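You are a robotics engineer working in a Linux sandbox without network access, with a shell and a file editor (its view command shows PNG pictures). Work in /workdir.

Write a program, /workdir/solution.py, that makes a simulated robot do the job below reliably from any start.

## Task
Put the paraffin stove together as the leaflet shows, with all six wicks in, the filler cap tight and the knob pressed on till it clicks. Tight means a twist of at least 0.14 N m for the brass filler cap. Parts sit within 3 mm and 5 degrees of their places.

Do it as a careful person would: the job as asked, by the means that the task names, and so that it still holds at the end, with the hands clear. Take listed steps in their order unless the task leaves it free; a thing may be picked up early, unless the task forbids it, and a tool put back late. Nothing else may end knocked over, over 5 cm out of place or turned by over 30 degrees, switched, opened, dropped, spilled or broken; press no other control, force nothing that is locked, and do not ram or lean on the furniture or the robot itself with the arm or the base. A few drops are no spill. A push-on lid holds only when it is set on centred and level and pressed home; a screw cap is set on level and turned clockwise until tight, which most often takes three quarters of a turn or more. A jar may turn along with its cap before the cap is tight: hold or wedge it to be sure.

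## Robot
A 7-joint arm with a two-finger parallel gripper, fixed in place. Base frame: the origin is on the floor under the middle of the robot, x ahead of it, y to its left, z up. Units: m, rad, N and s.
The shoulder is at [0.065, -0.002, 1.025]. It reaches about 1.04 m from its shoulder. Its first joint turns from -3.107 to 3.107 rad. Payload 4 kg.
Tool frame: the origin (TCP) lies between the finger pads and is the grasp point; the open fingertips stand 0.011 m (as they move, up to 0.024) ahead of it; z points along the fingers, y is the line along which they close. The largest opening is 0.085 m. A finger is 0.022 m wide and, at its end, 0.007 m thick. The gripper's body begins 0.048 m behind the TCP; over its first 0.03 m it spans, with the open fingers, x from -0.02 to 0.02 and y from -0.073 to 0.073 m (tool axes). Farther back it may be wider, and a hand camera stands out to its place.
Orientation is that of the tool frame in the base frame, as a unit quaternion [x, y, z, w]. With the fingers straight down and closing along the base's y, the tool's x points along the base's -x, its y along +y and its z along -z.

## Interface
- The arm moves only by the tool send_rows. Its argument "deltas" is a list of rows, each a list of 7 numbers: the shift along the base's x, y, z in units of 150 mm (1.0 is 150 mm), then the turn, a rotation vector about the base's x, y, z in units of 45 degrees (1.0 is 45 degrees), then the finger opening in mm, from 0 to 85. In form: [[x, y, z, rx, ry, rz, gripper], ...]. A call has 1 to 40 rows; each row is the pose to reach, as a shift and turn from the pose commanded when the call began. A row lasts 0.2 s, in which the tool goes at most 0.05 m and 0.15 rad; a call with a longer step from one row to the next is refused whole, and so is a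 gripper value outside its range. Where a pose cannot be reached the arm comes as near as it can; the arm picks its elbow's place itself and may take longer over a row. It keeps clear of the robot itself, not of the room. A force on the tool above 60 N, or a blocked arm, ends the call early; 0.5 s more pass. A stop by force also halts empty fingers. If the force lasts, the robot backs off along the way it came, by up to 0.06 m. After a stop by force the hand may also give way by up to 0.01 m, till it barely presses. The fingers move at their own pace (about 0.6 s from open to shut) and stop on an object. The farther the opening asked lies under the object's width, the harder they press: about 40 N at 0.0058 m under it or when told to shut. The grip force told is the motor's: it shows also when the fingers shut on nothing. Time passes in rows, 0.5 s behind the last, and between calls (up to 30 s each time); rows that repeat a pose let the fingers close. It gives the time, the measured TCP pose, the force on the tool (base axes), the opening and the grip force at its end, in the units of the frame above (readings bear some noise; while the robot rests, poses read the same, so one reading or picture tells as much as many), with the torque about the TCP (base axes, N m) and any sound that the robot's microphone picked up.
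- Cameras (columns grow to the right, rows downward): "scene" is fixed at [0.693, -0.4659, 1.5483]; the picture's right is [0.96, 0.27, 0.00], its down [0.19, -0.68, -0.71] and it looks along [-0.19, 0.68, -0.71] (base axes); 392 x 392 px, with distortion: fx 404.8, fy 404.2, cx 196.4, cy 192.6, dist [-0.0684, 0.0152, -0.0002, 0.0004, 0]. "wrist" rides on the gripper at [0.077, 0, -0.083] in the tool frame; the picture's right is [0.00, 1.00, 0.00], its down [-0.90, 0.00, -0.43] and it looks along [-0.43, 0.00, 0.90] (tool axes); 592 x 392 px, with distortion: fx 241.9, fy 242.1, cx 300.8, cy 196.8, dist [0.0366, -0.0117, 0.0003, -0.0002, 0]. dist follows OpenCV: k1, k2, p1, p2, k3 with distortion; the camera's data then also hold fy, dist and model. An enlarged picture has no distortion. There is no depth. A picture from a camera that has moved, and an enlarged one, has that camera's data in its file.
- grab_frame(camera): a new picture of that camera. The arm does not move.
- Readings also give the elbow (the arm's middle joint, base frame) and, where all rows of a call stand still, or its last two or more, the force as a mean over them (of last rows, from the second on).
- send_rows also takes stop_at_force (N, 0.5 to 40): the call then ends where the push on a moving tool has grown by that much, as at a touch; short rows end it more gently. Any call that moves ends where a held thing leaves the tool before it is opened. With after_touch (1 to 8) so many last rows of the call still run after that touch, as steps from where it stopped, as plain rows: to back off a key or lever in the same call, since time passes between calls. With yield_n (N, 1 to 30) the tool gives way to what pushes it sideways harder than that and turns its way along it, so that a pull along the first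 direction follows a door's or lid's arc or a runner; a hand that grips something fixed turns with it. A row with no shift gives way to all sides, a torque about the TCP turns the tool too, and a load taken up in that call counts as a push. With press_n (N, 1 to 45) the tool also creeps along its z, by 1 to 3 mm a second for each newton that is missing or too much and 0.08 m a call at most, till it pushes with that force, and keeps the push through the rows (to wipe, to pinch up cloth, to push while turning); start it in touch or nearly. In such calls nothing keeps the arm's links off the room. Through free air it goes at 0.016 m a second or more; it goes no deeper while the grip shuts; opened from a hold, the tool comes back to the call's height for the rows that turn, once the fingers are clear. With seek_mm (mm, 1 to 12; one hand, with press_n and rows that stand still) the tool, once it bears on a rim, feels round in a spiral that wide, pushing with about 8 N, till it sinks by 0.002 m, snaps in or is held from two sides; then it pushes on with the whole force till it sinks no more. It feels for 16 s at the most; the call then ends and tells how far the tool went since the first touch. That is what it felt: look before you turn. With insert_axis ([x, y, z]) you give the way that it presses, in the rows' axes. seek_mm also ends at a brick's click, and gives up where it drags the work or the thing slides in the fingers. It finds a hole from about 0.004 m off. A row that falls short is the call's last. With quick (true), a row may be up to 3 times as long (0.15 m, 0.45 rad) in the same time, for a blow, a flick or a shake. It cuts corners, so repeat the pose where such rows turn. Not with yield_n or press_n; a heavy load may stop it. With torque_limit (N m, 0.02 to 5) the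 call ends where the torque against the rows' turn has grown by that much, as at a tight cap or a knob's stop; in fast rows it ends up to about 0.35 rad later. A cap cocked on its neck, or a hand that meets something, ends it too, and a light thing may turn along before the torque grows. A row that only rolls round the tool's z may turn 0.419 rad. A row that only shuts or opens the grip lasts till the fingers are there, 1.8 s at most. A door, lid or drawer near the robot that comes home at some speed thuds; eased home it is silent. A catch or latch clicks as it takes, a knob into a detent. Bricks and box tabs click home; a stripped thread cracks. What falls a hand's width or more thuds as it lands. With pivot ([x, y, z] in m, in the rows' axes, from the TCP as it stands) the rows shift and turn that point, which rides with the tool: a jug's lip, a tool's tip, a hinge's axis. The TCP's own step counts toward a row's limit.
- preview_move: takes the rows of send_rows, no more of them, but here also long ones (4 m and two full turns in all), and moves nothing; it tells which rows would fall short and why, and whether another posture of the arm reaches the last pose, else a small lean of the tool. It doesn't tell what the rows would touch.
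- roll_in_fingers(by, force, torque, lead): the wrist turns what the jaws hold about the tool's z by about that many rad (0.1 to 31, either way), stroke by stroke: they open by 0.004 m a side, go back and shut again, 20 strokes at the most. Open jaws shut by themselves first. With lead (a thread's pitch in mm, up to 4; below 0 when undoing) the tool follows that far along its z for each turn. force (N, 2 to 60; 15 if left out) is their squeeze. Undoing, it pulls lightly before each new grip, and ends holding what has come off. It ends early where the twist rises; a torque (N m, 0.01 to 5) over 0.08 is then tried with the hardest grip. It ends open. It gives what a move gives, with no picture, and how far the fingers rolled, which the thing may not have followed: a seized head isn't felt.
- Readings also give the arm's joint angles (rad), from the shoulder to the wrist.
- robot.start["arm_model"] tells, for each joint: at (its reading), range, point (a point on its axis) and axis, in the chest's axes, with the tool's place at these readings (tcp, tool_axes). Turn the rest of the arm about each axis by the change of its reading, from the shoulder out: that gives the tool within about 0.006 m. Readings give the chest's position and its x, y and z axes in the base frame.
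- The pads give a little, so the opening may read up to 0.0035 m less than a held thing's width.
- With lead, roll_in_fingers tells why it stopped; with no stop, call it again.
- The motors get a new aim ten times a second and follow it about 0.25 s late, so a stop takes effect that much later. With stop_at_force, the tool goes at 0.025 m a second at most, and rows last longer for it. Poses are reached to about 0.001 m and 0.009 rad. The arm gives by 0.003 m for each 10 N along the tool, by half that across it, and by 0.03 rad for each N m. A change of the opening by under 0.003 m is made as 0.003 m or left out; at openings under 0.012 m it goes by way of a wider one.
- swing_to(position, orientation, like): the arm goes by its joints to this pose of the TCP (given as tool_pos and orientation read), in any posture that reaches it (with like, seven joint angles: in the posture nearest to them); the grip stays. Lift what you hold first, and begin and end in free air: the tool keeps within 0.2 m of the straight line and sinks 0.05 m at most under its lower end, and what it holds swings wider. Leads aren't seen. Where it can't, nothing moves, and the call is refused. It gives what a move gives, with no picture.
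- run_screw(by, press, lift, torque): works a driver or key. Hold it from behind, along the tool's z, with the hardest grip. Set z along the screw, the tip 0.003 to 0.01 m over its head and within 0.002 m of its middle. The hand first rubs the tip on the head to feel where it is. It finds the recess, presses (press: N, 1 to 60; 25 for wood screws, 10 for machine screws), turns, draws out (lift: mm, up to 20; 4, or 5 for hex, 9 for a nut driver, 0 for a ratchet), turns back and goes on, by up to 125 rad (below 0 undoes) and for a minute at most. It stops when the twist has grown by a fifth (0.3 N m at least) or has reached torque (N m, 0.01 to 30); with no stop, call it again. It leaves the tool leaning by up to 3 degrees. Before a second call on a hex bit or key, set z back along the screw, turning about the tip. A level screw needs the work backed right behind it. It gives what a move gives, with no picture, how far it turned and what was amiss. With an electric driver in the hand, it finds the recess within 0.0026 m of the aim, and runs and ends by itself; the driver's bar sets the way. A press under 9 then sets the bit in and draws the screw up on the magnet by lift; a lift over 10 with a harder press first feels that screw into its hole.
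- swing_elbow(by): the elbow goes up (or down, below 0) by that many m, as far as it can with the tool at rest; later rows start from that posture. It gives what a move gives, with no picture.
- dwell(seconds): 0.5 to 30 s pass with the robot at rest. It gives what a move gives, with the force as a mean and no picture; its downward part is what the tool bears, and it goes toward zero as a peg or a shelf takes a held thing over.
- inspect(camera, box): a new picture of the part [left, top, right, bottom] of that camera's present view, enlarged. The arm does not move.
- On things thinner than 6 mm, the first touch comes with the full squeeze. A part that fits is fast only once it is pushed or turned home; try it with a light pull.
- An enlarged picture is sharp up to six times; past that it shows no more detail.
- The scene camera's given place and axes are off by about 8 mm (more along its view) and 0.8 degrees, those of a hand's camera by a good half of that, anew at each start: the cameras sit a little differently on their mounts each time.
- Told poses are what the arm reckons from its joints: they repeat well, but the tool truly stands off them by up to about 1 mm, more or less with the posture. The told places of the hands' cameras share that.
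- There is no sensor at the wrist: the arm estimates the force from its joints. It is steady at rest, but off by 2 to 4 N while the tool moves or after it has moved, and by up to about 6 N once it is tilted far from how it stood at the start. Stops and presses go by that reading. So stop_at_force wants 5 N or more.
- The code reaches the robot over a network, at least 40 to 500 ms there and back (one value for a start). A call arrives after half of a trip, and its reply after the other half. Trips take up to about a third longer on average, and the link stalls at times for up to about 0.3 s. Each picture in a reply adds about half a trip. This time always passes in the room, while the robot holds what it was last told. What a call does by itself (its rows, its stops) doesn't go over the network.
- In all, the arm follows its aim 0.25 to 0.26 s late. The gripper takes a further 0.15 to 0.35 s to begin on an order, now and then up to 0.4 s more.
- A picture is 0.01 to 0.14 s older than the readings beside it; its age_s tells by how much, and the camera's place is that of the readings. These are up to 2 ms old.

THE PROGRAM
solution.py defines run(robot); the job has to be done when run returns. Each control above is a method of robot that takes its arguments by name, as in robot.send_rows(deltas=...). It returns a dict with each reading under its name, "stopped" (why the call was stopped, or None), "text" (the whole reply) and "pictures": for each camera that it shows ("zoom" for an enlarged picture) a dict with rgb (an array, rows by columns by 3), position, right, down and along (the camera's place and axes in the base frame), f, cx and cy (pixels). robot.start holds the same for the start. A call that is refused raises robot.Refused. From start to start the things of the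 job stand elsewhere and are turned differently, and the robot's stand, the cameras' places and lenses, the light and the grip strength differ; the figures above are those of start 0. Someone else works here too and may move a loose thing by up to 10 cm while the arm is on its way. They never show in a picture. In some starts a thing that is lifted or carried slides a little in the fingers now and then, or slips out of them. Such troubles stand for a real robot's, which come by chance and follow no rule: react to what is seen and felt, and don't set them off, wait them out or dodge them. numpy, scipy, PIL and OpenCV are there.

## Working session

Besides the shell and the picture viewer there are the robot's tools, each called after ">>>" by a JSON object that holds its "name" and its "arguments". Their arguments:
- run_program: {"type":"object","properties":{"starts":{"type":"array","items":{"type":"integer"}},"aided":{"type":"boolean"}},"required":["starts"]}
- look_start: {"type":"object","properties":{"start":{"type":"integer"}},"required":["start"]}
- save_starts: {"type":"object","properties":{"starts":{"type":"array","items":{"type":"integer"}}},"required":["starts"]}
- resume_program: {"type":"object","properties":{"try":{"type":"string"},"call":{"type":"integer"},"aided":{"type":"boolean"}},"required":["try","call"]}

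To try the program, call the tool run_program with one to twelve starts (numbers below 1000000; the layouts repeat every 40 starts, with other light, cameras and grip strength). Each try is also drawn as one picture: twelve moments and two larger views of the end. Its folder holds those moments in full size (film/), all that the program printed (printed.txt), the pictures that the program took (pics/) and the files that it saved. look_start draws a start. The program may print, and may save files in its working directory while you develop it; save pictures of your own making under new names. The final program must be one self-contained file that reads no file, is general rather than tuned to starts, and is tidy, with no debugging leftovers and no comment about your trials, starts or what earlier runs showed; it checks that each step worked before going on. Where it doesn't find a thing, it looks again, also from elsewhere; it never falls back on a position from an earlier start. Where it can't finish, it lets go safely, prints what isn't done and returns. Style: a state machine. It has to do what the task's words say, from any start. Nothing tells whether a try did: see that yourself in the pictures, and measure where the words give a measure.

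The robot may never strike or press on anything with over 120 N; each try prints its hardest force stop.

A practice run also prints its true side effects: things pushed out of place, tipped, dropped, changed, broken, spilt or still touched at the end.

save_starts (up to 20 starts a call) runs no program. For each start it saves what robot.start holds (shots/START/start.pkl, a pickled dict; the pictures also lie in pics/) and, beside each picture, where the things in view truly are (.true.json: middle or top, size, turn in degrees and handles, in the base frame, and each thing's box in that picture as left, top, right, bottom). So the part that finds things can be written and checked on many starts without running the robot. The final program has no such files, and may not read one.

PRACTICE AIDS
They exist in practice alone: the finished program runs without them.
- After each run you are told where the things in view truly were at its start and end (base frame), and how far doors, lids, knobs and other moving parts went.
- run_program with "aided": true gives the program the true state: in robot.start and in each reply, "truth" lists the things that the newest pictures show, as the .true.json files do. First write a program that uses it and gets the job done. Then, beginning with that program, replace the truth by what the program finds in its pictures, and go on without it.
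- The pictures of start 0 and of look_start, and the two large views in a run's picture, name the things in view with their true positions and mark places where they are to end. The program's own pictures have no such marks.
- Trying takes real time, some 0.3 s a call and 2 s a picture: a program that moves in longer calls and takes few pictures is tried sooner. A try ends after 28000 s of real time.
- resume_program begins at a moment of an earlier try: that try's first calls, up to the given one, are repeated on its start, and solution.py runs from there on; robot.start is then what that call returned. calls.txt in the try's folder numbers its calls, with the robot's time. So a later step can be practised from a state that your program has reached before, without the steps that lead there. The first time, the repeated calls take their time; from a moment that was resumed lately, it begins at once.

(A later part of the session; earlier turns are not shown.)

```bash
cd /workdir; cat src/f_room.py
```

```text
# ---------------------------------------------------------------- the room

class Thing:
    """Something on the table. Its pose is None while it is not known where it is."""

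    def __init__(self, kind):
        self.kind, self.shape = kind, kind.shape
        self.pose = None
        self.last_seen = None   # where its middle was when it got lost
        self.base = None        # the tank or rack that it stands in
        self.step = None        # the step on whose seat it sits

    @property
    def rods(self):
        return place_rods(self.pose, self.shape.rods)

    @property
    def skin(self):
        return apply(self.pose, self.shape.skin)

    @property
    def middle(self):
        return apply(self.pose, self.shape.middle)

    def lose(self):
        if self.pose is not None:
            self.last_seen = self.middle
        self.pose = self.base = self.step = None


class Ground:
    """Maps of the table with these things on it: how high they rise, and how far it is from bare table's border."""

    STEP = 2.5 * MM

    def __init__(self, room, things):
        self.table, self.corner = room.table, room.map_points[0, :2]
        free = cv2.resize(room.free.astype(np.uint8), None, fx=MAP_STEP / self.STEP, fy=MAP_STEP / self.STEP)
        self.heights = np.full(free.shape, room.table, np.float32)
        for thing in things:
            points = apply(thing.pose, thing.shape.surface(0.8 * self.STEP))
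            np.maximum.at(self.heights, self._cells(points), points[:, 2])
        bare = (free > 0) & ~ndimage.binary_fill_holes(self.heights > room.table + MM)
        self.clearances = ndimage.distance_transform_edt(bare) * self.STEP
        self.on_table = free > 0

    def _cells(self, points):
        cells = np.clip((points[..., :2] - self.corner) / self.STEP + 0.5, 0, len(self.heights) - 1).astype(int)
        return cells[..., 0], cells[..., 1]

    def lifts(self, points, shifts=NO_SHIFT):
        """For each level shift of these points: how far they have to rise to rest on the ground."""
        return (self.heights[self._cells(points[:, None] + shifts)] - points[:, 2:]).max(0)

    def clearance(self, points):
        return self.clearances[self._cells(points)]

    def hazard(self, points):
        """How bad it would be if something fell at these places: least on bare table, most beside the table."""
        return np.exp(-self.clearance(points) / 0.03) + 4 * ~self.on_table[self._cells(points)]


MAP_STEP = 0.01


class Room:
    """What is known of the table and the things on it."""

    def __init__(self):
        self.table = 0.74       # the usual height, till it is measured
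        self.tank, self.rack = Thing(TANK), Thing(RACK)
        self.parts = [Thing(step.kind) for step in STEPS]
        self.clutter = NO_RODS  # a fence round all that is not part of the job
        self.map_points = self.free = None

    def known(self, without=()):
        return [t for t in (self.tank, self.rack, *self.parts) if t.pose is not None and t not in without]

    def rods(self, without=()):
        return np.vstack([NO_RODS, *(thing.rods for thing in self.known(without))])

    def obstacles(self, without=()):
        return np.vstack([self.rods(without), self.clutter])

    def ground(self, without=()):
        return Ground(self, self.known(without))

    def relocate(self, thing, pose):
        """Gives a thing a new pose and takes along what stands in it."""
        for part in self.parts:
            if part.base is thing:
                part.pose = pose @ inverse(thing.pose) @ part.pose
        thing.pose = pose

    def seated(self, kind=None):
        return [part for part in self.parts if part.step is not None and kind in (None, part.kind)]

    def loose(self, kind=None):
        return [part for part in self.parts if part.step is None and kind in (None, part.kind)]

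    def open_steps(self, kind=None):
        taken = [part.step for part in self.seated()]
        return [step for step in STEPS if kind in (None, step.kind) and not any(step is other for other in taken)]

    def stove(self):
        """The shape of the tank with all that sits on it."""
        shape = Shape()
        for thing in (self.tank, *self.seated()):
            shape.include(thing.shape, inverse(self.tank.pose) @ thing.pose)
        return shape

    def seat(self, step):
        """Where the step's part belongs. The pan support goes where the ring truly lies."""
        seat = self.tank.pose @ frame(step.seat * MM)
        for ring in self.seated(RING) if step.kind is PAN else ():
            seat[:2, 3] = ring.pose[:2, 3]
        return seat

    def is_on_seat(self, pose, step):
        seat, symmetry = self.seat(step), step.kind.symmetry
        off = origin(pose) - origin(seat)
        off[2] -= np.clip(off[2], -step.sink * MM, 0)
        return (norm(off) < 2.6 * MM and tilt_of(pose) < 4 * DEG
                and (not symmetry or abs(wrap(yaw(pose) - yaw(seat), symmetry)) < 4 * DEG))

    def empty_holes(self):
        """The poses of things that would stand in the rack's empty holes."""
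        holes = [] if self.rack.pose is None else rack_holes(self.rack.pose)
        return [hole for hole in holes if all(flat_distance(origin(hole), origin(part.pose)) > 0.015
                                              for part in self.parts if part.base is self.rack)]

    def has_space_for(self, thing, pose):
        """Whether a thing at this pose would keep out of the table and of all other things."""
        rods = self.rods(without=[thing, *(part for part in self.parts if part.base is thing)])
        points = apply(pose, thing.shape.surface(thing.shape.extent / 6))
        depths = np.minimum(rod_distances(points, rods).min(1), points[:, 2] - self.table)
        return np.percentile(depths, 10) > -2.5 * MM

    def map_clutter(self, views):
        """Fences off whatever else stands on the table, as high as the pictures allow it to be."""
        levels = np.arange(0, 0.31, 0.02)
        points = grid(0.7, MAP_STEP) + at_height(origin(self.tank.pose), self.table)
        square = (round(len(points) ** 0.5),) * 2
        rods = self.rods()
        columns = columns_over(rods)
        spans = norm(points[:, None, :2] - columns[:, :2])
        gaps = (spans - columns[:, 2]).min(1)
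        seeds = points[(gaps > 0.012) & (gaps < 0.024)]
        empty, seen = np.zeros((len(levels), len(points)), bool), np.zeros(len(points), bool)
        for view in views:
            visible = seeds[view.unhidden(seeds, rods)]
            bare = view.region_of(visible[view.looks("grey", visible)])
            red, _, blue = cv2.split(view.smooth)
            low = cv2.erode((red > 1.75 * blue + 5).astype(np.uint8), np.ones((3, 3))) > 0
            for k, level in enumerate(levels):
                pixels = view.project(points + UP * level)
                inside = np.nonzero(view.holds(pixels))[0]
                inside = inside[view.unhidden(points[inside] + UP * level, NO_RODS if k else rods)]
                across, down = pixels[inside].astype(int).T
                empty[k, inside] |= bare[down, across] | (low[down, across] & (k > 0))
                seen[inside] |= k == 0
        shadows = (spans - 1.25 * columns[:, 2]).min(1) < 0.022
        free = (empty[0] | shadows).reshape(square)
        taken = ndimage.binary_opening(seen.reshape(square) & ~free, np.ones((3, 3)))
        fence = np.nonzero((taken & ndimage.binary_dilation(free, iterations=3)).ravel())[0]
        toward_robot = points[fence] + np.linspace(0.03, 0.3, 28)[:, None, None] * unit(SHOULDER - points[fence])
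        cells = np.clip((toward_robot - points[0])[..., :2] / MAP_STEP, 0, square[0] - 1).round().astype(int)
        fence = fence[empty[0].reshape(square)[cells[..., 0], cells[..., 1]].any(0)]
        heights = np.where(empty.any(0), levels[empty.argmax(0)], levels[-1])
        self.clutter = np.array([[*points[k], *UP, heights[k], 0, MAP_STEP / 2] for k in fence]).reshape(-1, 9)
        bare = ndimage.binary_opening(empty[0].reshape(square), np.ones((2, 2))) | (gaps < 0).reshape(square)
        outline = cv2.convexHull(cv2.findNonZero(bare.astype(np.uint8)))
        within = cv2.fillConvexPoly(np.zeros(square, np.uint8), outline, 1) > 0
        self.map_points, self.free = points, ndimage.binary_closing(free, np.ones((3, 3))) & within


def rack_holes(pose):
    return [pose @ frame(hole * MM) for hole in RACK_HOLES]


# ---------------------------------------------------------------- ways through the room

def crowding(balls, rods, table):
    """A cost that grows as these balls come near the rods or the table, and steeply once they would touch."""
    rods = rods[norm(rods[:, :2] - balls[0, :2]) < 0.27 + rods[:, 8] + rods[:, 6] * norm(rods[:, 3:5])]
    over_table = np.where(balls[:, 3] > 6 * MM, balls[:, 2] - table, np.inf)
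    gaps = (np.minimum(rod_distances(balls[:, :3], rods).min(1, initial=1), over_table) - balls[:, 3]) / MM
    wanted = 7 + balls[:, 3] / MM * 0.6
    return 3 * (np.maximum(1 - gaps / wanted, 0) ** 2).max() + np.clip(1 - gaps.min(), 0, 30)


def lift_needed(balls, columns, floor, margin):
    """How far these balls have to rise to be over the floor, and to pass over the columns with this margin."""
    columns = columns[norm(columns[:, :2] - balls[0, :2]) < 0.35 + columns[:, 2]]
    aside = norm(balls[:, None, :2] - columns[:, :2]) - columns[:, 2]
    room = (balls[:, 3:] + margin) ** 2 - np.maximum(aside, 0) ** 2
    rise = columns[:, 3] + np.sqrt(np.maximum(room, 0)) - balls[:, 2:3]
    return max((floor + balls[:, 3] - balls[:, 2]).max(), rise[room > 0].max(initial=-np.inf))


def arch_over(heights, spacing):
    """Heights, at least those given, that rise once and sink once and are nowhere very steep."""
    apart = abs(np.subtract.outer(*[np.arange(len(heights))] * 2))
    raised = (heights - 1.5 * spacing * np.maximum(apart - 1, 0)).max(1)
    return np.minimum(np.maximum.accumulate(raised), np.maximum.accumulate(raised[::-1])[::-1])


def route(start, goal, balls, columns, table, spacing, ground=None):
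    """Tool poses that lead from above the start, over everything, to above the goal.

    Given the ground, the way keeps the last ball, which stands for the load, over bare table where it can.
    """
    travel = (origin(goal) - origin(start))[:2]
    length = max(norm(travel), 0.2 * turn_along(blend(start, goal, np.linspace(0, 1, 5))))
    shares = np.linspace(0, 1, int(length / spacing) + 2)
    straight = blend(start, goal, shares)
    aside = compass(bearing(travel) + np.pi / 2) * min(0.3 * norm(travel), 0.1)
    lowest = balls[place_balls(start, balls)[:, 2].argmin(), :3]
    choices = []
    for early, late in sorted(product(range(-2, 3), repeat=2), key=norm):
        bows = 3 * shares * (1 - shares) * (early * (1 - shares) + late * shares)
        poses = [moved(pose, aside * bow) for pose, bow in zip(straight, bows)]
        heights = np.array([pose[2, 3] + lift_needed(place_balls(pose, balls), columns, table + 0.035, 0.012)
                            for pose in poses])
        heights[[0, -1]] = np.maximum(heights[[0, -1]], (start[2, 3], goal[2, 3]))
        poses = [within_reach(moved(pose, UP * (z - pose[2, 3])), lowest)
                 for pose, z in zip(poses, arch_over(heights, spacing))]
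        path = np.array([apply(pose, balls[-1, :3]) for pose in (start, *poses, goal)])
        hazard = ground.hazard(path[1:]) * (0.5 + 10 * (path[1:, 2] - table)) if ground else 0
        cost = (norm(np.diff(path, axis=0)) * (0.5 + hazard)).sum()
        out_of_reach = sum(np.isinf(strain(pose)) for pose in poses[1:])
        choices.append((cost + out_of_reach, poses))
        if not ground and not out_of_reach and heights.max() < table + 0.38:
            break
    return min(choices, key=lambda choice: choice[0])[1]


def viewpoint(point, distance, heading, arm, room, slant=16 * DEG):
    """A tool pose from which the wrist camera looks down on a point, clear of the fingers, with about this heading."""
    sight_line = apply(frame(rotvec=(0, -12 * DEG, 0)), UP)
    rods, balls, choices = room.obstacles(), hand_balls(arm.opening), []
    for turn, pitch, extra in product(np.arange(-90, 91, 15) * DEG, np.arange(0, 51, 8) * DEG, (0, 0.06, 0.12)):
        tool = hand_down((0, 0, 0), heading + turn, pitch)
        tool = moved(tool, point - apply(tool, origin(arm.camera_in_tool) + sight_line * (distance + extra)))
        choices.append((strain(tool) + 1.5 * abs(turn) + 3 * abs(pitch - slant) + 12 * extra, tool))
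    cost, tool = cheapest(choices, lambda pose: 3 * crowding(place_balls(pose, balls + (0, 0, 0, 0.02)), rods, 0))
    if np.isinf(cost):
        raise Trouble("there is no place to look from")
    return tool


def cheapest(choices, surcharge, bound=np.inf):
    """Of these pairs of a cost and a choice, the one that is cheapest with its surcharge, if it is under the bound."""
    best = (bound, None)
    for cost, choice in sorted(choices, key=lambda pair: pair[0]):
        if cost >= best[0]:
            break
        best = min(best, (cost + surcharge(choice), choice), key=lambda pair: pair[0])
    return best


# ---------------------------------------------------------------- how to grip a part, and where to take it

OPEN_BY, RELEASE_BY = 14 * MM, 9 * MM   # how much wider than a part the jaws are on the way to it, and on leaving it
STEEPEST = 56 * DEG                     # between the fingers and the vertical

# held: the part's pose in the tool's frame once the jaws are shut. Grips of one family hold the part alike.
Grip = namedtuple("Grip", "tool held width family")
Setting = namedtuple("Setting", "tool on_seat")


def turns_by(period):
    return np.arange(0, 2 * np.pi - 1e-6, period or 15 * DEG)


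def resting(shape, rotvec):
    """The shape, turned, with its middle over the origin and its lowest point level with it."""
    pose = frame(rotvec=rotvec) @ frame(-shape.middle)
    return moved(pose, -UP * apply(pose, shape.skin)[:, 2].min())


class Planner:
    """Finds how to take a part to its seat or, failing that, to a place from where it can be taken there."""

    def __init__(self, room, part, step, failed, detours):
        self.part, self.kind, self.table, self.failed = part, part.kind, room.table, failed
        self.rods, self.ground = room.obstacles(without=[part]), room.ground(without=[part])
        seat = room.seat(step)
        self.goals = [(0.05 * lift, moved(seat, UP * lift * MM), True) for lift in range(0, step.drop + 1, 7)]
        self.goals += [(cost + 3 * detours, pose, False) for cost, pose in self.resting_places(room.map_points)]

    def resting_places(self, points):
        """Poses on bare table, each with a cost, from which the part is easy to take to its seat."""
        shape, ground = self.kind.shape, self.ground
        costs = (40 * np.maximum(shape.extent + 0.04 - ground.clearance(points), 0)
                 + 2 * norm((points - self.part.middle)[:, :2])
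                 + 15 * np.maximum(abs(norm((points - SHOULDER)[:, :2]) - 0.52) - 0.06, 0))
        for _ in range(3):
            spot, cost = points[costs.argmin()], costs.min()
            costs[norm(points - spot) < 0.08] = np.inf
            stances = [(4, np.zeros(3))] if self.kind is not LEG else []
            if 90 in self.kind.tilts:
                stances += [(8, compass(azimuth_of(spot) + (turn + 90) * DEG) * np.pi / 2)
                            for turn in (90, 130, -90, -130)]
            for extra, rotvec in stances:
                pose = moved(resting(shape, rotvec), spot)
                if ground.clearance(apply(pose, shape.skin)).min() > 0.008:
                    yield cost + extra, pose

    def grips(self):
        """Ways to grip the part as it lies, each with what it costs in itself."""
        kind = self.kind
        for lean, (number, hold) in product(range(-175, 181, 5), enumerate(kind.holds)):
            if not hold.leans[0] <= abs(lean) <= hold.leans[1]:
                continue
            width, contact = hold.width * MM, np.multiply(hold.contact, MM)
            tip, slew = fingertip(width), turned(np.eye(4), np.multiply(hold.slew, DEG), contact)
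            own = hand_down(contact, 0, lean * DEG) @ frame(UP * (GRIP_DEPTH - tip))
            corners = [(x, side * (width / 2 + gap), tip) for x in (-0.011, 0, 0.011) for side in (-1, 1)
                       for gap in np.array([2, 7, 13]) * MM]
            for turn in turns_by(kind.grip_turn):
                tool = self.part.pose @ spin(turn) @ slew @ own
                slope = np.pi - tilt_of(tool)
                if slope < STEEPEST:
                    lift = max(self.ground.lifts(apply(tool, corners))[0] + np.clip(width / 8, MM, 2.5 * MM), 0)
                    if lift < (5.5 + 7 * np.sin(slope)) * MM:
                        cost = hold.cost + 0.02 * abs(lean - kind.lean / DEG) + 0.1 * lift / MM
                        held = moved(inverse(spin(turn) @ own), -tool[2, :3] * lift)
                        family = (lean, number, turn if kind.symmetry else 0, round(lift / 0.004))
                        yield cost + 3 * abs(tool[2, 1]) * (lift > 0), Grip(moved(tool, UP * lift), held, width, family)

    def crowding(self, tool, opening):
        """How crowded the hand is at a pose and on the way by which it comes there."""
        balls = hand_balls(opening)
        return crowding(place_balls(tool, np.vstack([balls, balls[::2] - (0, 0, 0.03, 0)])), self.rods, self.table)

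    def awkwardness(self, tool):
        """What a pose costs the arm, and more if one like it has gone wrong."""
        alike = [other for other in self.failed
                 if norm(origin(other) - origin(tool)) < 0.04 and turn_along([tool, other]) < 0.5]
        return strain(tool) + min(strain(drawn_back(tool, 0.04)), 3) + 2 * len(alike)

    def best_setting(self, held, width, bound=np.inf, aside=False):
        """The cost of setting down a part that is held so, and how to do it; on bare table if it is to go aside."""
        best = (bound, None)
        for cost, pose, on_seat in sorted(self.goals, key=lambda goal: goal[0]):
            if cost < best[0] and not (aside and on_seat):
                tools = [pose @ spin(turn) @ inverse(held) for turn in turns_by(self.kind.symmetry)]
                choices = [(cost + self.awkwardness(tool) + on_seat * 0.15 * max(-pitch_of(tool) / DEG - 5, 0),
                            Setting(tool, on_seat)) for tool in tools if np.pi - tilt_of(tool) < STEEPEST]
                found = cheapest(choices, lambda setting: self.crowding(setting.tool, width + RELEASE_BY), best[0])
                best = found if found[1] else best
        return best

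    def best_grip(self):
        """The cost of the best grip with what follows from it, and the grip."""
        settings = {}

        def surcharge(grip):
            cost = self.crowding(grip.tool, grip.width + OPEN_BY)
            if cost < 12 and grip.family not in settings:
                settings[grip.family] = self.best_setting(grip.held, grip.width, 30)[0]
            return 1.5 * cost + settings.get(grip.family, 30)

        return cheapest([(cost + self.awkwardness(grip.tool), grip) for cost, grip in self.grips()], surcharge, 30)
```

```bash
cd /workdir; cat src/g_eyes.py
```

```text
# ---------------------------------------------------------------- looking for things

SURE, LIKELY, STILL_THERE = 0.5, 0.3, 0.2   # scores at which a match counts, by how wide the search was


def stances_of(kind, step, leaning):
    """The ways in which a thing rests on a bare table, or those in which it leans on something."""
    angle = 2 * step / kind.shape.extent
    tilts = np.multiply(kind.tilts, DEG)
    if leaning:
        tilts = [tilt for tilt in np.arange(angle, max(tilts.max(), 75 * DEG), angle)
                 if abs(tilts - tilt).min() > angle / 2]
    spins = np.arange(0, kind.symmetry, 8 * DEG) if kind.symmetry and not leaning else [0]
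    return [turned(resting(kind.shape, direction * tilt), UP * turn, np.zeros(3))
            for tilt in tilts for direction in circle(int(2 * np.pi * np.sin(tilt) / angle) + 1) for turn in spins]


def turn_matters(kind, pose):
    return bool(kind.symmetry) or np.sin(tilt_of(pose)) > 0.1


class Eyes:
    """Keeps the room up to date with the cameras."""

    def __init__(self, arm, room):
        self.arm, self.room = arm, room

    def cruise_over(self, tool):
        """Takes the empty hand to above a pose, keeping over things even if they have been shifted."""
        arm, room = self.arm, self.room
        columns = np.vstack([columns_over(room.rods()) + (0, 0, 0.07, 0), columns_over(room.clutter) + (0, 0, 0.01, 0)])
        arm.move(*route(arm.tool, tool, hand_balls(arm.opening), columns, room.table, 0.04))

    def look_at(self, point, distance, turn=0.0, slant=16 * DEG):
        tool = viewpoint(point, distance, azimuth_of(point) + turn, self.arm, self.room, slant)
        self.cruise_over(tool)
        if norm(origin(tool) - origin(self.arm.tool)) > 5 * MM:
            self.arm.move(tool, step=0.02)

    def cells_round(self, centre, radius):
        """The squares of the table within reach and within this radius."""
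        cells = grid(radius, CELL) + at_height(centre, self.room.table)
        return [cell for cell in cells
                if flat_distance(cell, centre) < radius + CELL / 2 and flat_distance(cell, SHOULDER) < 1.05]

    # ---- the tank

    def green_places(self, view):
        """Where a picture shows large green things, the largest first."""
        green = COLOURS["green"](*cv2.split(view.smooth)).astype(np.uint8)
        green = cv2.morphologyEx(green, cv2.MORPH_CLOSE, np.ones((7, 7)))
        _, _, stats, centres = cv2.connectedComponentsWithStats(green)
        order = [k for k in np.argsort(-stats[:, cv2.CC_STAT_AREA]) if k and stats[k, cv2.CC_STAT_AREA] > 150]
        places = view.on_plane(centres[order], self.room.table + 0.06)
        return [place for place in places if 0.25 < flat_distance(place, SHOULDER) < 0.95][:3]

    def spot_tank(self):
        """Looks for the bare tank, at any height near the table's, among the green things in the wrist's view."""
        view = self.arm.photo()
        stances = [frame(UP * lift, UP * turn) for lift in (-0.025, 0, 0.025) for turn in turns_by(12 * DEG)]
        cells = [at_height(place, self.room.table) for place in self.green_places(view)]
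        for rough in scan([view], TANK.shape, stances, cells, 3 * MM, 2):
            close = self.arm.photo(apply(rough.pose, TANK.shape.skin), 0.02)
            found = self.apparent_tank(close, rough.pose, (0, 120, 240))
            if found.score > 0.45:
                return found.pose
        return None

    def apparent_tank(self, view, pose, turns=(0,)):
        """The pose at which the tank appears in one picture, whatever the error of the camera's mount."""
        poses = [moved(pose, UP * lift * MM) @ spin((turn + trim) * DEG)
                 for lift in (-12, -6, 0, 6, 12) for turn in turns for trim in (-4, 0, 4)]
        rough = best_match([view], TANK.shape, poses, grid(0.021, 1.5 * MM), 1.5 * MM)
        return fit([view], TANK.shape, rough.pose, (5, 5, 8, 1, 1, 3), reaches=(2, 1.5, 1, 0.6))

    def calibrate(self):
        """Sees the tank from several sides, and so learns the camera's mount and the table's height."""
        room, views, apparent = self.room, [], []
        for turn, distance, slant in ((0, 0.3, 48), (75, 0.26, 40), (0, 0.2, 0), (-75, 0.26, 40)):
            self.look_at(apply(room.tank.pose, UP * DECK * MM), distance, turn * DEG, slant * DEG)
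            views.append(self.arm.photo(room.tank.skin, 0.012))
            apparent.append(self.apparent_tank(views[-1], room.tank.pose).pose)
        level = frame(origin(apparent[0]), UP * yaw(apparent[0]))
        found = fit(views, TANK.shape, level, (20, 20, 20, 0.05, 0.05, 3), apparent=apparent)
        if min(match([view], TANK.shape, found.pose).score for view in views) < 0.55:
            self.arm.mount.offset = np.eye(4)
            return False
        room.tank.pose, room.table = found.pose, found.pose[2, 3]
        return True

    def stove_near(self, pose, views, reach):
        """The best match of the tank, with all that sits on it, near a pose."""
        room = self.room
        blockers = room.rods(without=[room.tank, *room.seated()])
        found = settle(views, room.stove(), pose, reach, 6 * DEG, blockers)
        if room.seated(RING):
            return found
        seated = [place_rods(found.pose @ inverse(room.tank.pose), part.rods) for part in room.seated()]
        bare = fit(views, TANK.shape, found.pose, (0.7, 0.7, 0.2, 0, 0, 0.5), blockers=np.vstack([blockers, *seated]),
                   reaches=(0.8, 0.5))
        return found._replace(pose=bare.pose)

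    def measure_stove(self, spot=None):
        """Finds the tank again from where the hand is, with a closer look at a spot. Tells whether it is in view."""
        arm, room = self.arm, self.room
        views = [arm.photo(room.tank.skin, 0.01)] + ([] if spot is None else [arm.photo([spot], 0.04)])
        found = self.stove_near(room.tank.pose, views, 8 * MM)
        if found.score < LIKELY:
            view = arm.photo()
            stances = [spin(yaw(room.tank.pose) + turn * DEG) for turn in range(-42, 43, 6)]
            cells, blockers = self.cells_round(room.tank.middle, CELL), room.rods(without=[room.tank, *room.seated()])
            rough = scan([view], room.stove(), stances, cells, 3 * MM, 4, blockers=blockers)
            other = best_of(self.stove_near(candidate.pose, [view], 5 * MM) for candidate in rough)
            if norm(origin(other.pose) - origin(found.pose)) > 6 * MM:
                other = self.stove_near(other.pose, [arm.photo(apply(other.pose, TANK.shape.skin), 0.01)], 5 * MM)
                found = other if other.score > found.score else found
        if found.score > 0.16:
            room.relocate(room.tank, frame(at_height(origin(found.pose), room.table), UP * yaw(found.pose)))
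        return found.score > 0.16

    def find_stove(self):
        """Takes the empty hand over the stove and measures it, from other sides too if need be."""
        for turn, distance, slant in ((0, 0.3, 24), (60, 0.36, 32), (-60, 0.36, 32)):
            self.look_at(apply(self.room.tank.pose, UP * DECK * MM), distance, turn * DEG, slant * DEG)
            if self.measure_stove():
                return
        raise Trouble("the tank is not to be seen")

    # ---- the loose parts

    def find_standing(self, thing, views, cells):
        """Searches these cells for a thing that stands upright on the table."""
        kind, room = thing.kind, self.room
        stances = [spin(turn) for turn in np.arange(0, kind.symmetry or 1e-6, 10 * DEG)]
        turn, step = (6 * DEG, 5 * MM) if kind.symmetry else (0, 2.5 * MM)
        found = [settle(views, kind.shape, rough.pose, 8 * MM, turn)
                 for rough in scan(views, kind.shape, stances, cells, step, 6 if kind is RACK else 3)]
        if kind is RACK:
            found = [rack._replace(score=0.1 + min(rack.score, self.contents_of(rack.pose, views))) for rack in found]
        best = max((other for other in found if room.has_space_for(thing, other.pose)),
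                   key=lambda other: other.score, default=None)
        if best and best.score > LIKELY:
            thing.pose = moved(best.pose, UP * (room.table - best.pose[2, 3]))

    def contents_of(self, rack, views):
        """The score of the clearest wick or leg in the holes of a rack at this pose."""
        return max(best_match(views, kind.shape, rack_holes(rack), grid(2 * MM, MM)).score for kind in (WICK, LEG))

    def read_rack(self, turn):
        """Sees which holes of the rack hold legs and which wicks."""
        room, rack = self.room, self.room.rack
        across = wrap(yaw(rack.pose) + np.pi / 2 - azimuth_of(rack.middle), np.pi)
        self.look_at(apply(rack.pose, UP * 0.04), 0.3, across + turn)
        views = [self.arm.photo(np.vstack([rack.skin, rack.skin + UP * 0.13]), 0.005)]
        room.relocate(rack, settle(views, RACK.shape, rack.pose, 8 * MM, 4 * DEG).pose)
        for kind in (LEG, WICK):
            found = [settle(views, kind.shape, hole, 3 * MM, blockers=room.rods()) for hole in room.empty_holes()]
            wanted = [part for part in room.loose(kind) if part.pose is None]
            for part, best in zip(wanted, sorted(found, key=lambda other: -other.score)):
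                if best.score > 0.18:
                    part.pose, part.base = best.pose, rack

    def table_places(self, offsets):
        """Places on the table, given by how far they lie to the left of the tank and beyond it; and the way beyond."""
        tank = origin(self.room.tank.pose)
        beyond = yaw(self.room.tank.pose) + np.pi / 2
        beyond = beyond if abs(wrap(beyond - azimuth_of(tank))) < 40 * DEG else azimuth_of(tank)
        return [tank + compass(beyond + np.pi / 2) * left + compass(beyond) * ahead for left, ahead in offsets], beyond

    def survey(self, round_number):
        """Looks over the table on both sides of the tank for all that is missing; each round from other places."""
        arm, room = self.arm, self.room
        shift = ((0, 0), (0.1, -0.08), (-0.1, 0.06))[round_number % 3]
        places, beyond = self.table_places(np.add([(0.33, 0.1), (0.1, 0.02), (-0.18, 0.07), (-0.4, 0.02)], shift))
        wide, close = [], []
        for place in places:
            self.look_at(place, 0.44, beyond - azimuth_of(place))
            wide.append(arm.photo())
            close += [arm.photo([place + compass(beyond) * depth], 0.17) for depth in (-0.12, 0.08)]
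        cells = [cell for cell in self.cells_round(room.tank.middle, 0.7)
                 if any(view.holds(view.project(cell), -40) for view in close)]
        for thing in (*room.loose(), room.rack):
            if thing.pose is None and thing.kind not in (WICK, LEG):
                self.find_standing(thing, close, cells)
        if room.rack.pose is not None and any(part.pose is None for part in room.loose(WICK) + room.loose(LEG)):
            self.read_rack((0, 40, -40)[round_number % 3] * DEG)
        room.map_clutter(wide)

    def look_round(self, place, spread):
        """Pictures of a place from above and from two sides."""
        views = []
        for turn, slant in ((spread, 40), (0, 12), (-spread, 40)):
            self.look_at(place, 0.3, turn * DEG, slant * DEG)
            views.append(self.arm.photo([place], 0.14))
        return views

    def locate(self, part, views, place):
        """The best match of a part near a place, however it lies and whatever it lies on."""
        room, kind, shape = self.room, part.kind, part.shape
        blockers, ground = room.rods(), room.ground()
        step = float(np.clip(shape.extent / 14, 2.5 * MM, 6 * MM))
        spins = np.arange(0, kind.symmetry or 1e-6, 4 * DEG)
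        nests = [moved(room.seat(other), -UP * sunk * MM) for other in room.open_steps(kind) for sunk in {0, other.sink}]
        nests += room.empty_holes() if kind in (WICK, LEG) else []
        nested = [settle(views, shape, nest, 2 * MM, 2 * DEG * bool(kind.symmetry), blockers)
                  for nest in nests if flat_distance(origin(nest), place) < 0.18]
        level, askew = [], []
        for leaning in (False, True):
            for rough in scan(views, shape, stances_of(kind, step, leaning), self.cells_round(place, CELL), step, 10,
                              ground):
                askew.append(polish(views, shape, rough.pose, step, spins, blockers))
                if not leaning:
                    turn = 6 * DEG * turn_matters(kind, rough.pose)
                    level.append(settle(views, shape, rough.pose, 2 * step, turn, blockers))
            found = nested + [other for other in level if room.has_space_for(part, other.pose)]
            found += [other._replace(size=0.9 * other.size) for other in askew if room.has_space_for(part, other.pose)]
            if best_of(found).score > SURE:
                break
        return best_of(found)

    def search(self, part):
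        """Looks for a part where it was last seen, then all over the table. Tells whether it has been found."""
        room = self.room
        places, _ = self.table_places(product((-0.42, -0.21, 0, 0.21, 0.42), (-0.1, 0.11)))
        if part.last_seen is not None:
            last = at_height(part.last_seen, room.table)
            places = [last, last] + sorted(places, key=lambda place: norm(place - last))
        for number, place in enumerate(places):
            if 0.25 < flat_distance(place, SHOULDER) < 0.95:
                place = place + UP * (0.06 if flat_distance(place, room.tank.middle) < 0.12 else 0.02)
                found = self.locate(part, self.look_round(place, 30 if number == 1 else 75), place)
                if found.score > LIKELY:
                    part.pose = found.pose
                    return True
        return False

    def measure_loose(self, part):
        """Measures a loose part near its last place. Tells whether it is there."""
        views = [self.arm.photo(part.skin, 0.012)]
        turn = 4 * DEG * turn_matters(part.kind, part.pose)
        found = settle(views, part.shape, part.pose, 8 * MM, turn, self.room.rods(without=[part]))
        if found.score > STILL_THERE:
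            part.pose = found.pose
        return found.score > STILL_THERE

    def measure_held(self, part, gripped):
        """The pose in the tool's frame of a part that was gripped so, and whether it has slid in the fingers since."""
        arm, shape = self.arm, part.shape
        pose = arm.tool @ gripped
        pads = arm.tool @ frame(UP * (fingertip(arm.width) - GRIP_DEPTH), (0, -pitch_of(arm.tool), 0))
        views = [arm.photo(apply(pose, shape.skin), 0.014)]
        steady, rocked = (fit(views, shape, start, (0.7, 0.4, 0.2, 1.5, 2, 1.5), pads)
                          for start in (pose, hunt(views, shape, pose, (0, 0, 0, 4, 3, 6), pads).pose))
        steady = rocked if rocked.merit > 1.15 * steady.merit + 1 else steady
        starts = [turned(moved(pose, -UP * drop * MM), pads[:3, 1] * angle * DEG, origin(pads))
                  for angle, drop in product(range(-28, 29, 14), (0, 12, 28))]
        slid = [hunt(views, shape, start, (2.5, 0, 8, 9, 8, 6), pads) for start in starts]
        slid = [other for other in slid if other.score > STILL_THERE
                and between_pads(apply(inverse(arm.tool) @ other.pose, shape.surface(3 * MM)), arm.width).any()]
        slid = best_of(fit(views, shape, other.pose, (0.8, 0.6, 2, 1.5, 3, 1.5), pads)
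                       for other in sorted(slid, key=lambda other: -other.merit)[:3])
        return inverse(arm.tool) @ (slid if slid.beats(steady) else steady).pose, slid.beats(steady)

    def measure_seated(self, part, play_up=0.2):
        """The best match of a part that should lie on its seat, but may have got caught over it."""
        views, blockers = [self.arm.photo(part.skin, 0.01)], self.room.rods(without=[part])
        shape, turn = part.shape, 2 * bool(part.kind.symmetry)
        rough = match(views, shape, part.pose, grid(4 * MM, MM), MM, blockers)
        home = fit(views, shape, rough.pose, (1, 1, play_up, 1, 1, turn), blockers=blockers)
        rough = hunt(views, shape, moved(part.pose, UP * 6 * MM), (4, 4, 7, 7, 7, 2 * turn), part.pose, blockers)
        caught = fit(views, shape, rough.pose, (1, 1, 1, 1, 1, turn), blockers=blockers)
        return caught if caught.beats(home) else home
```

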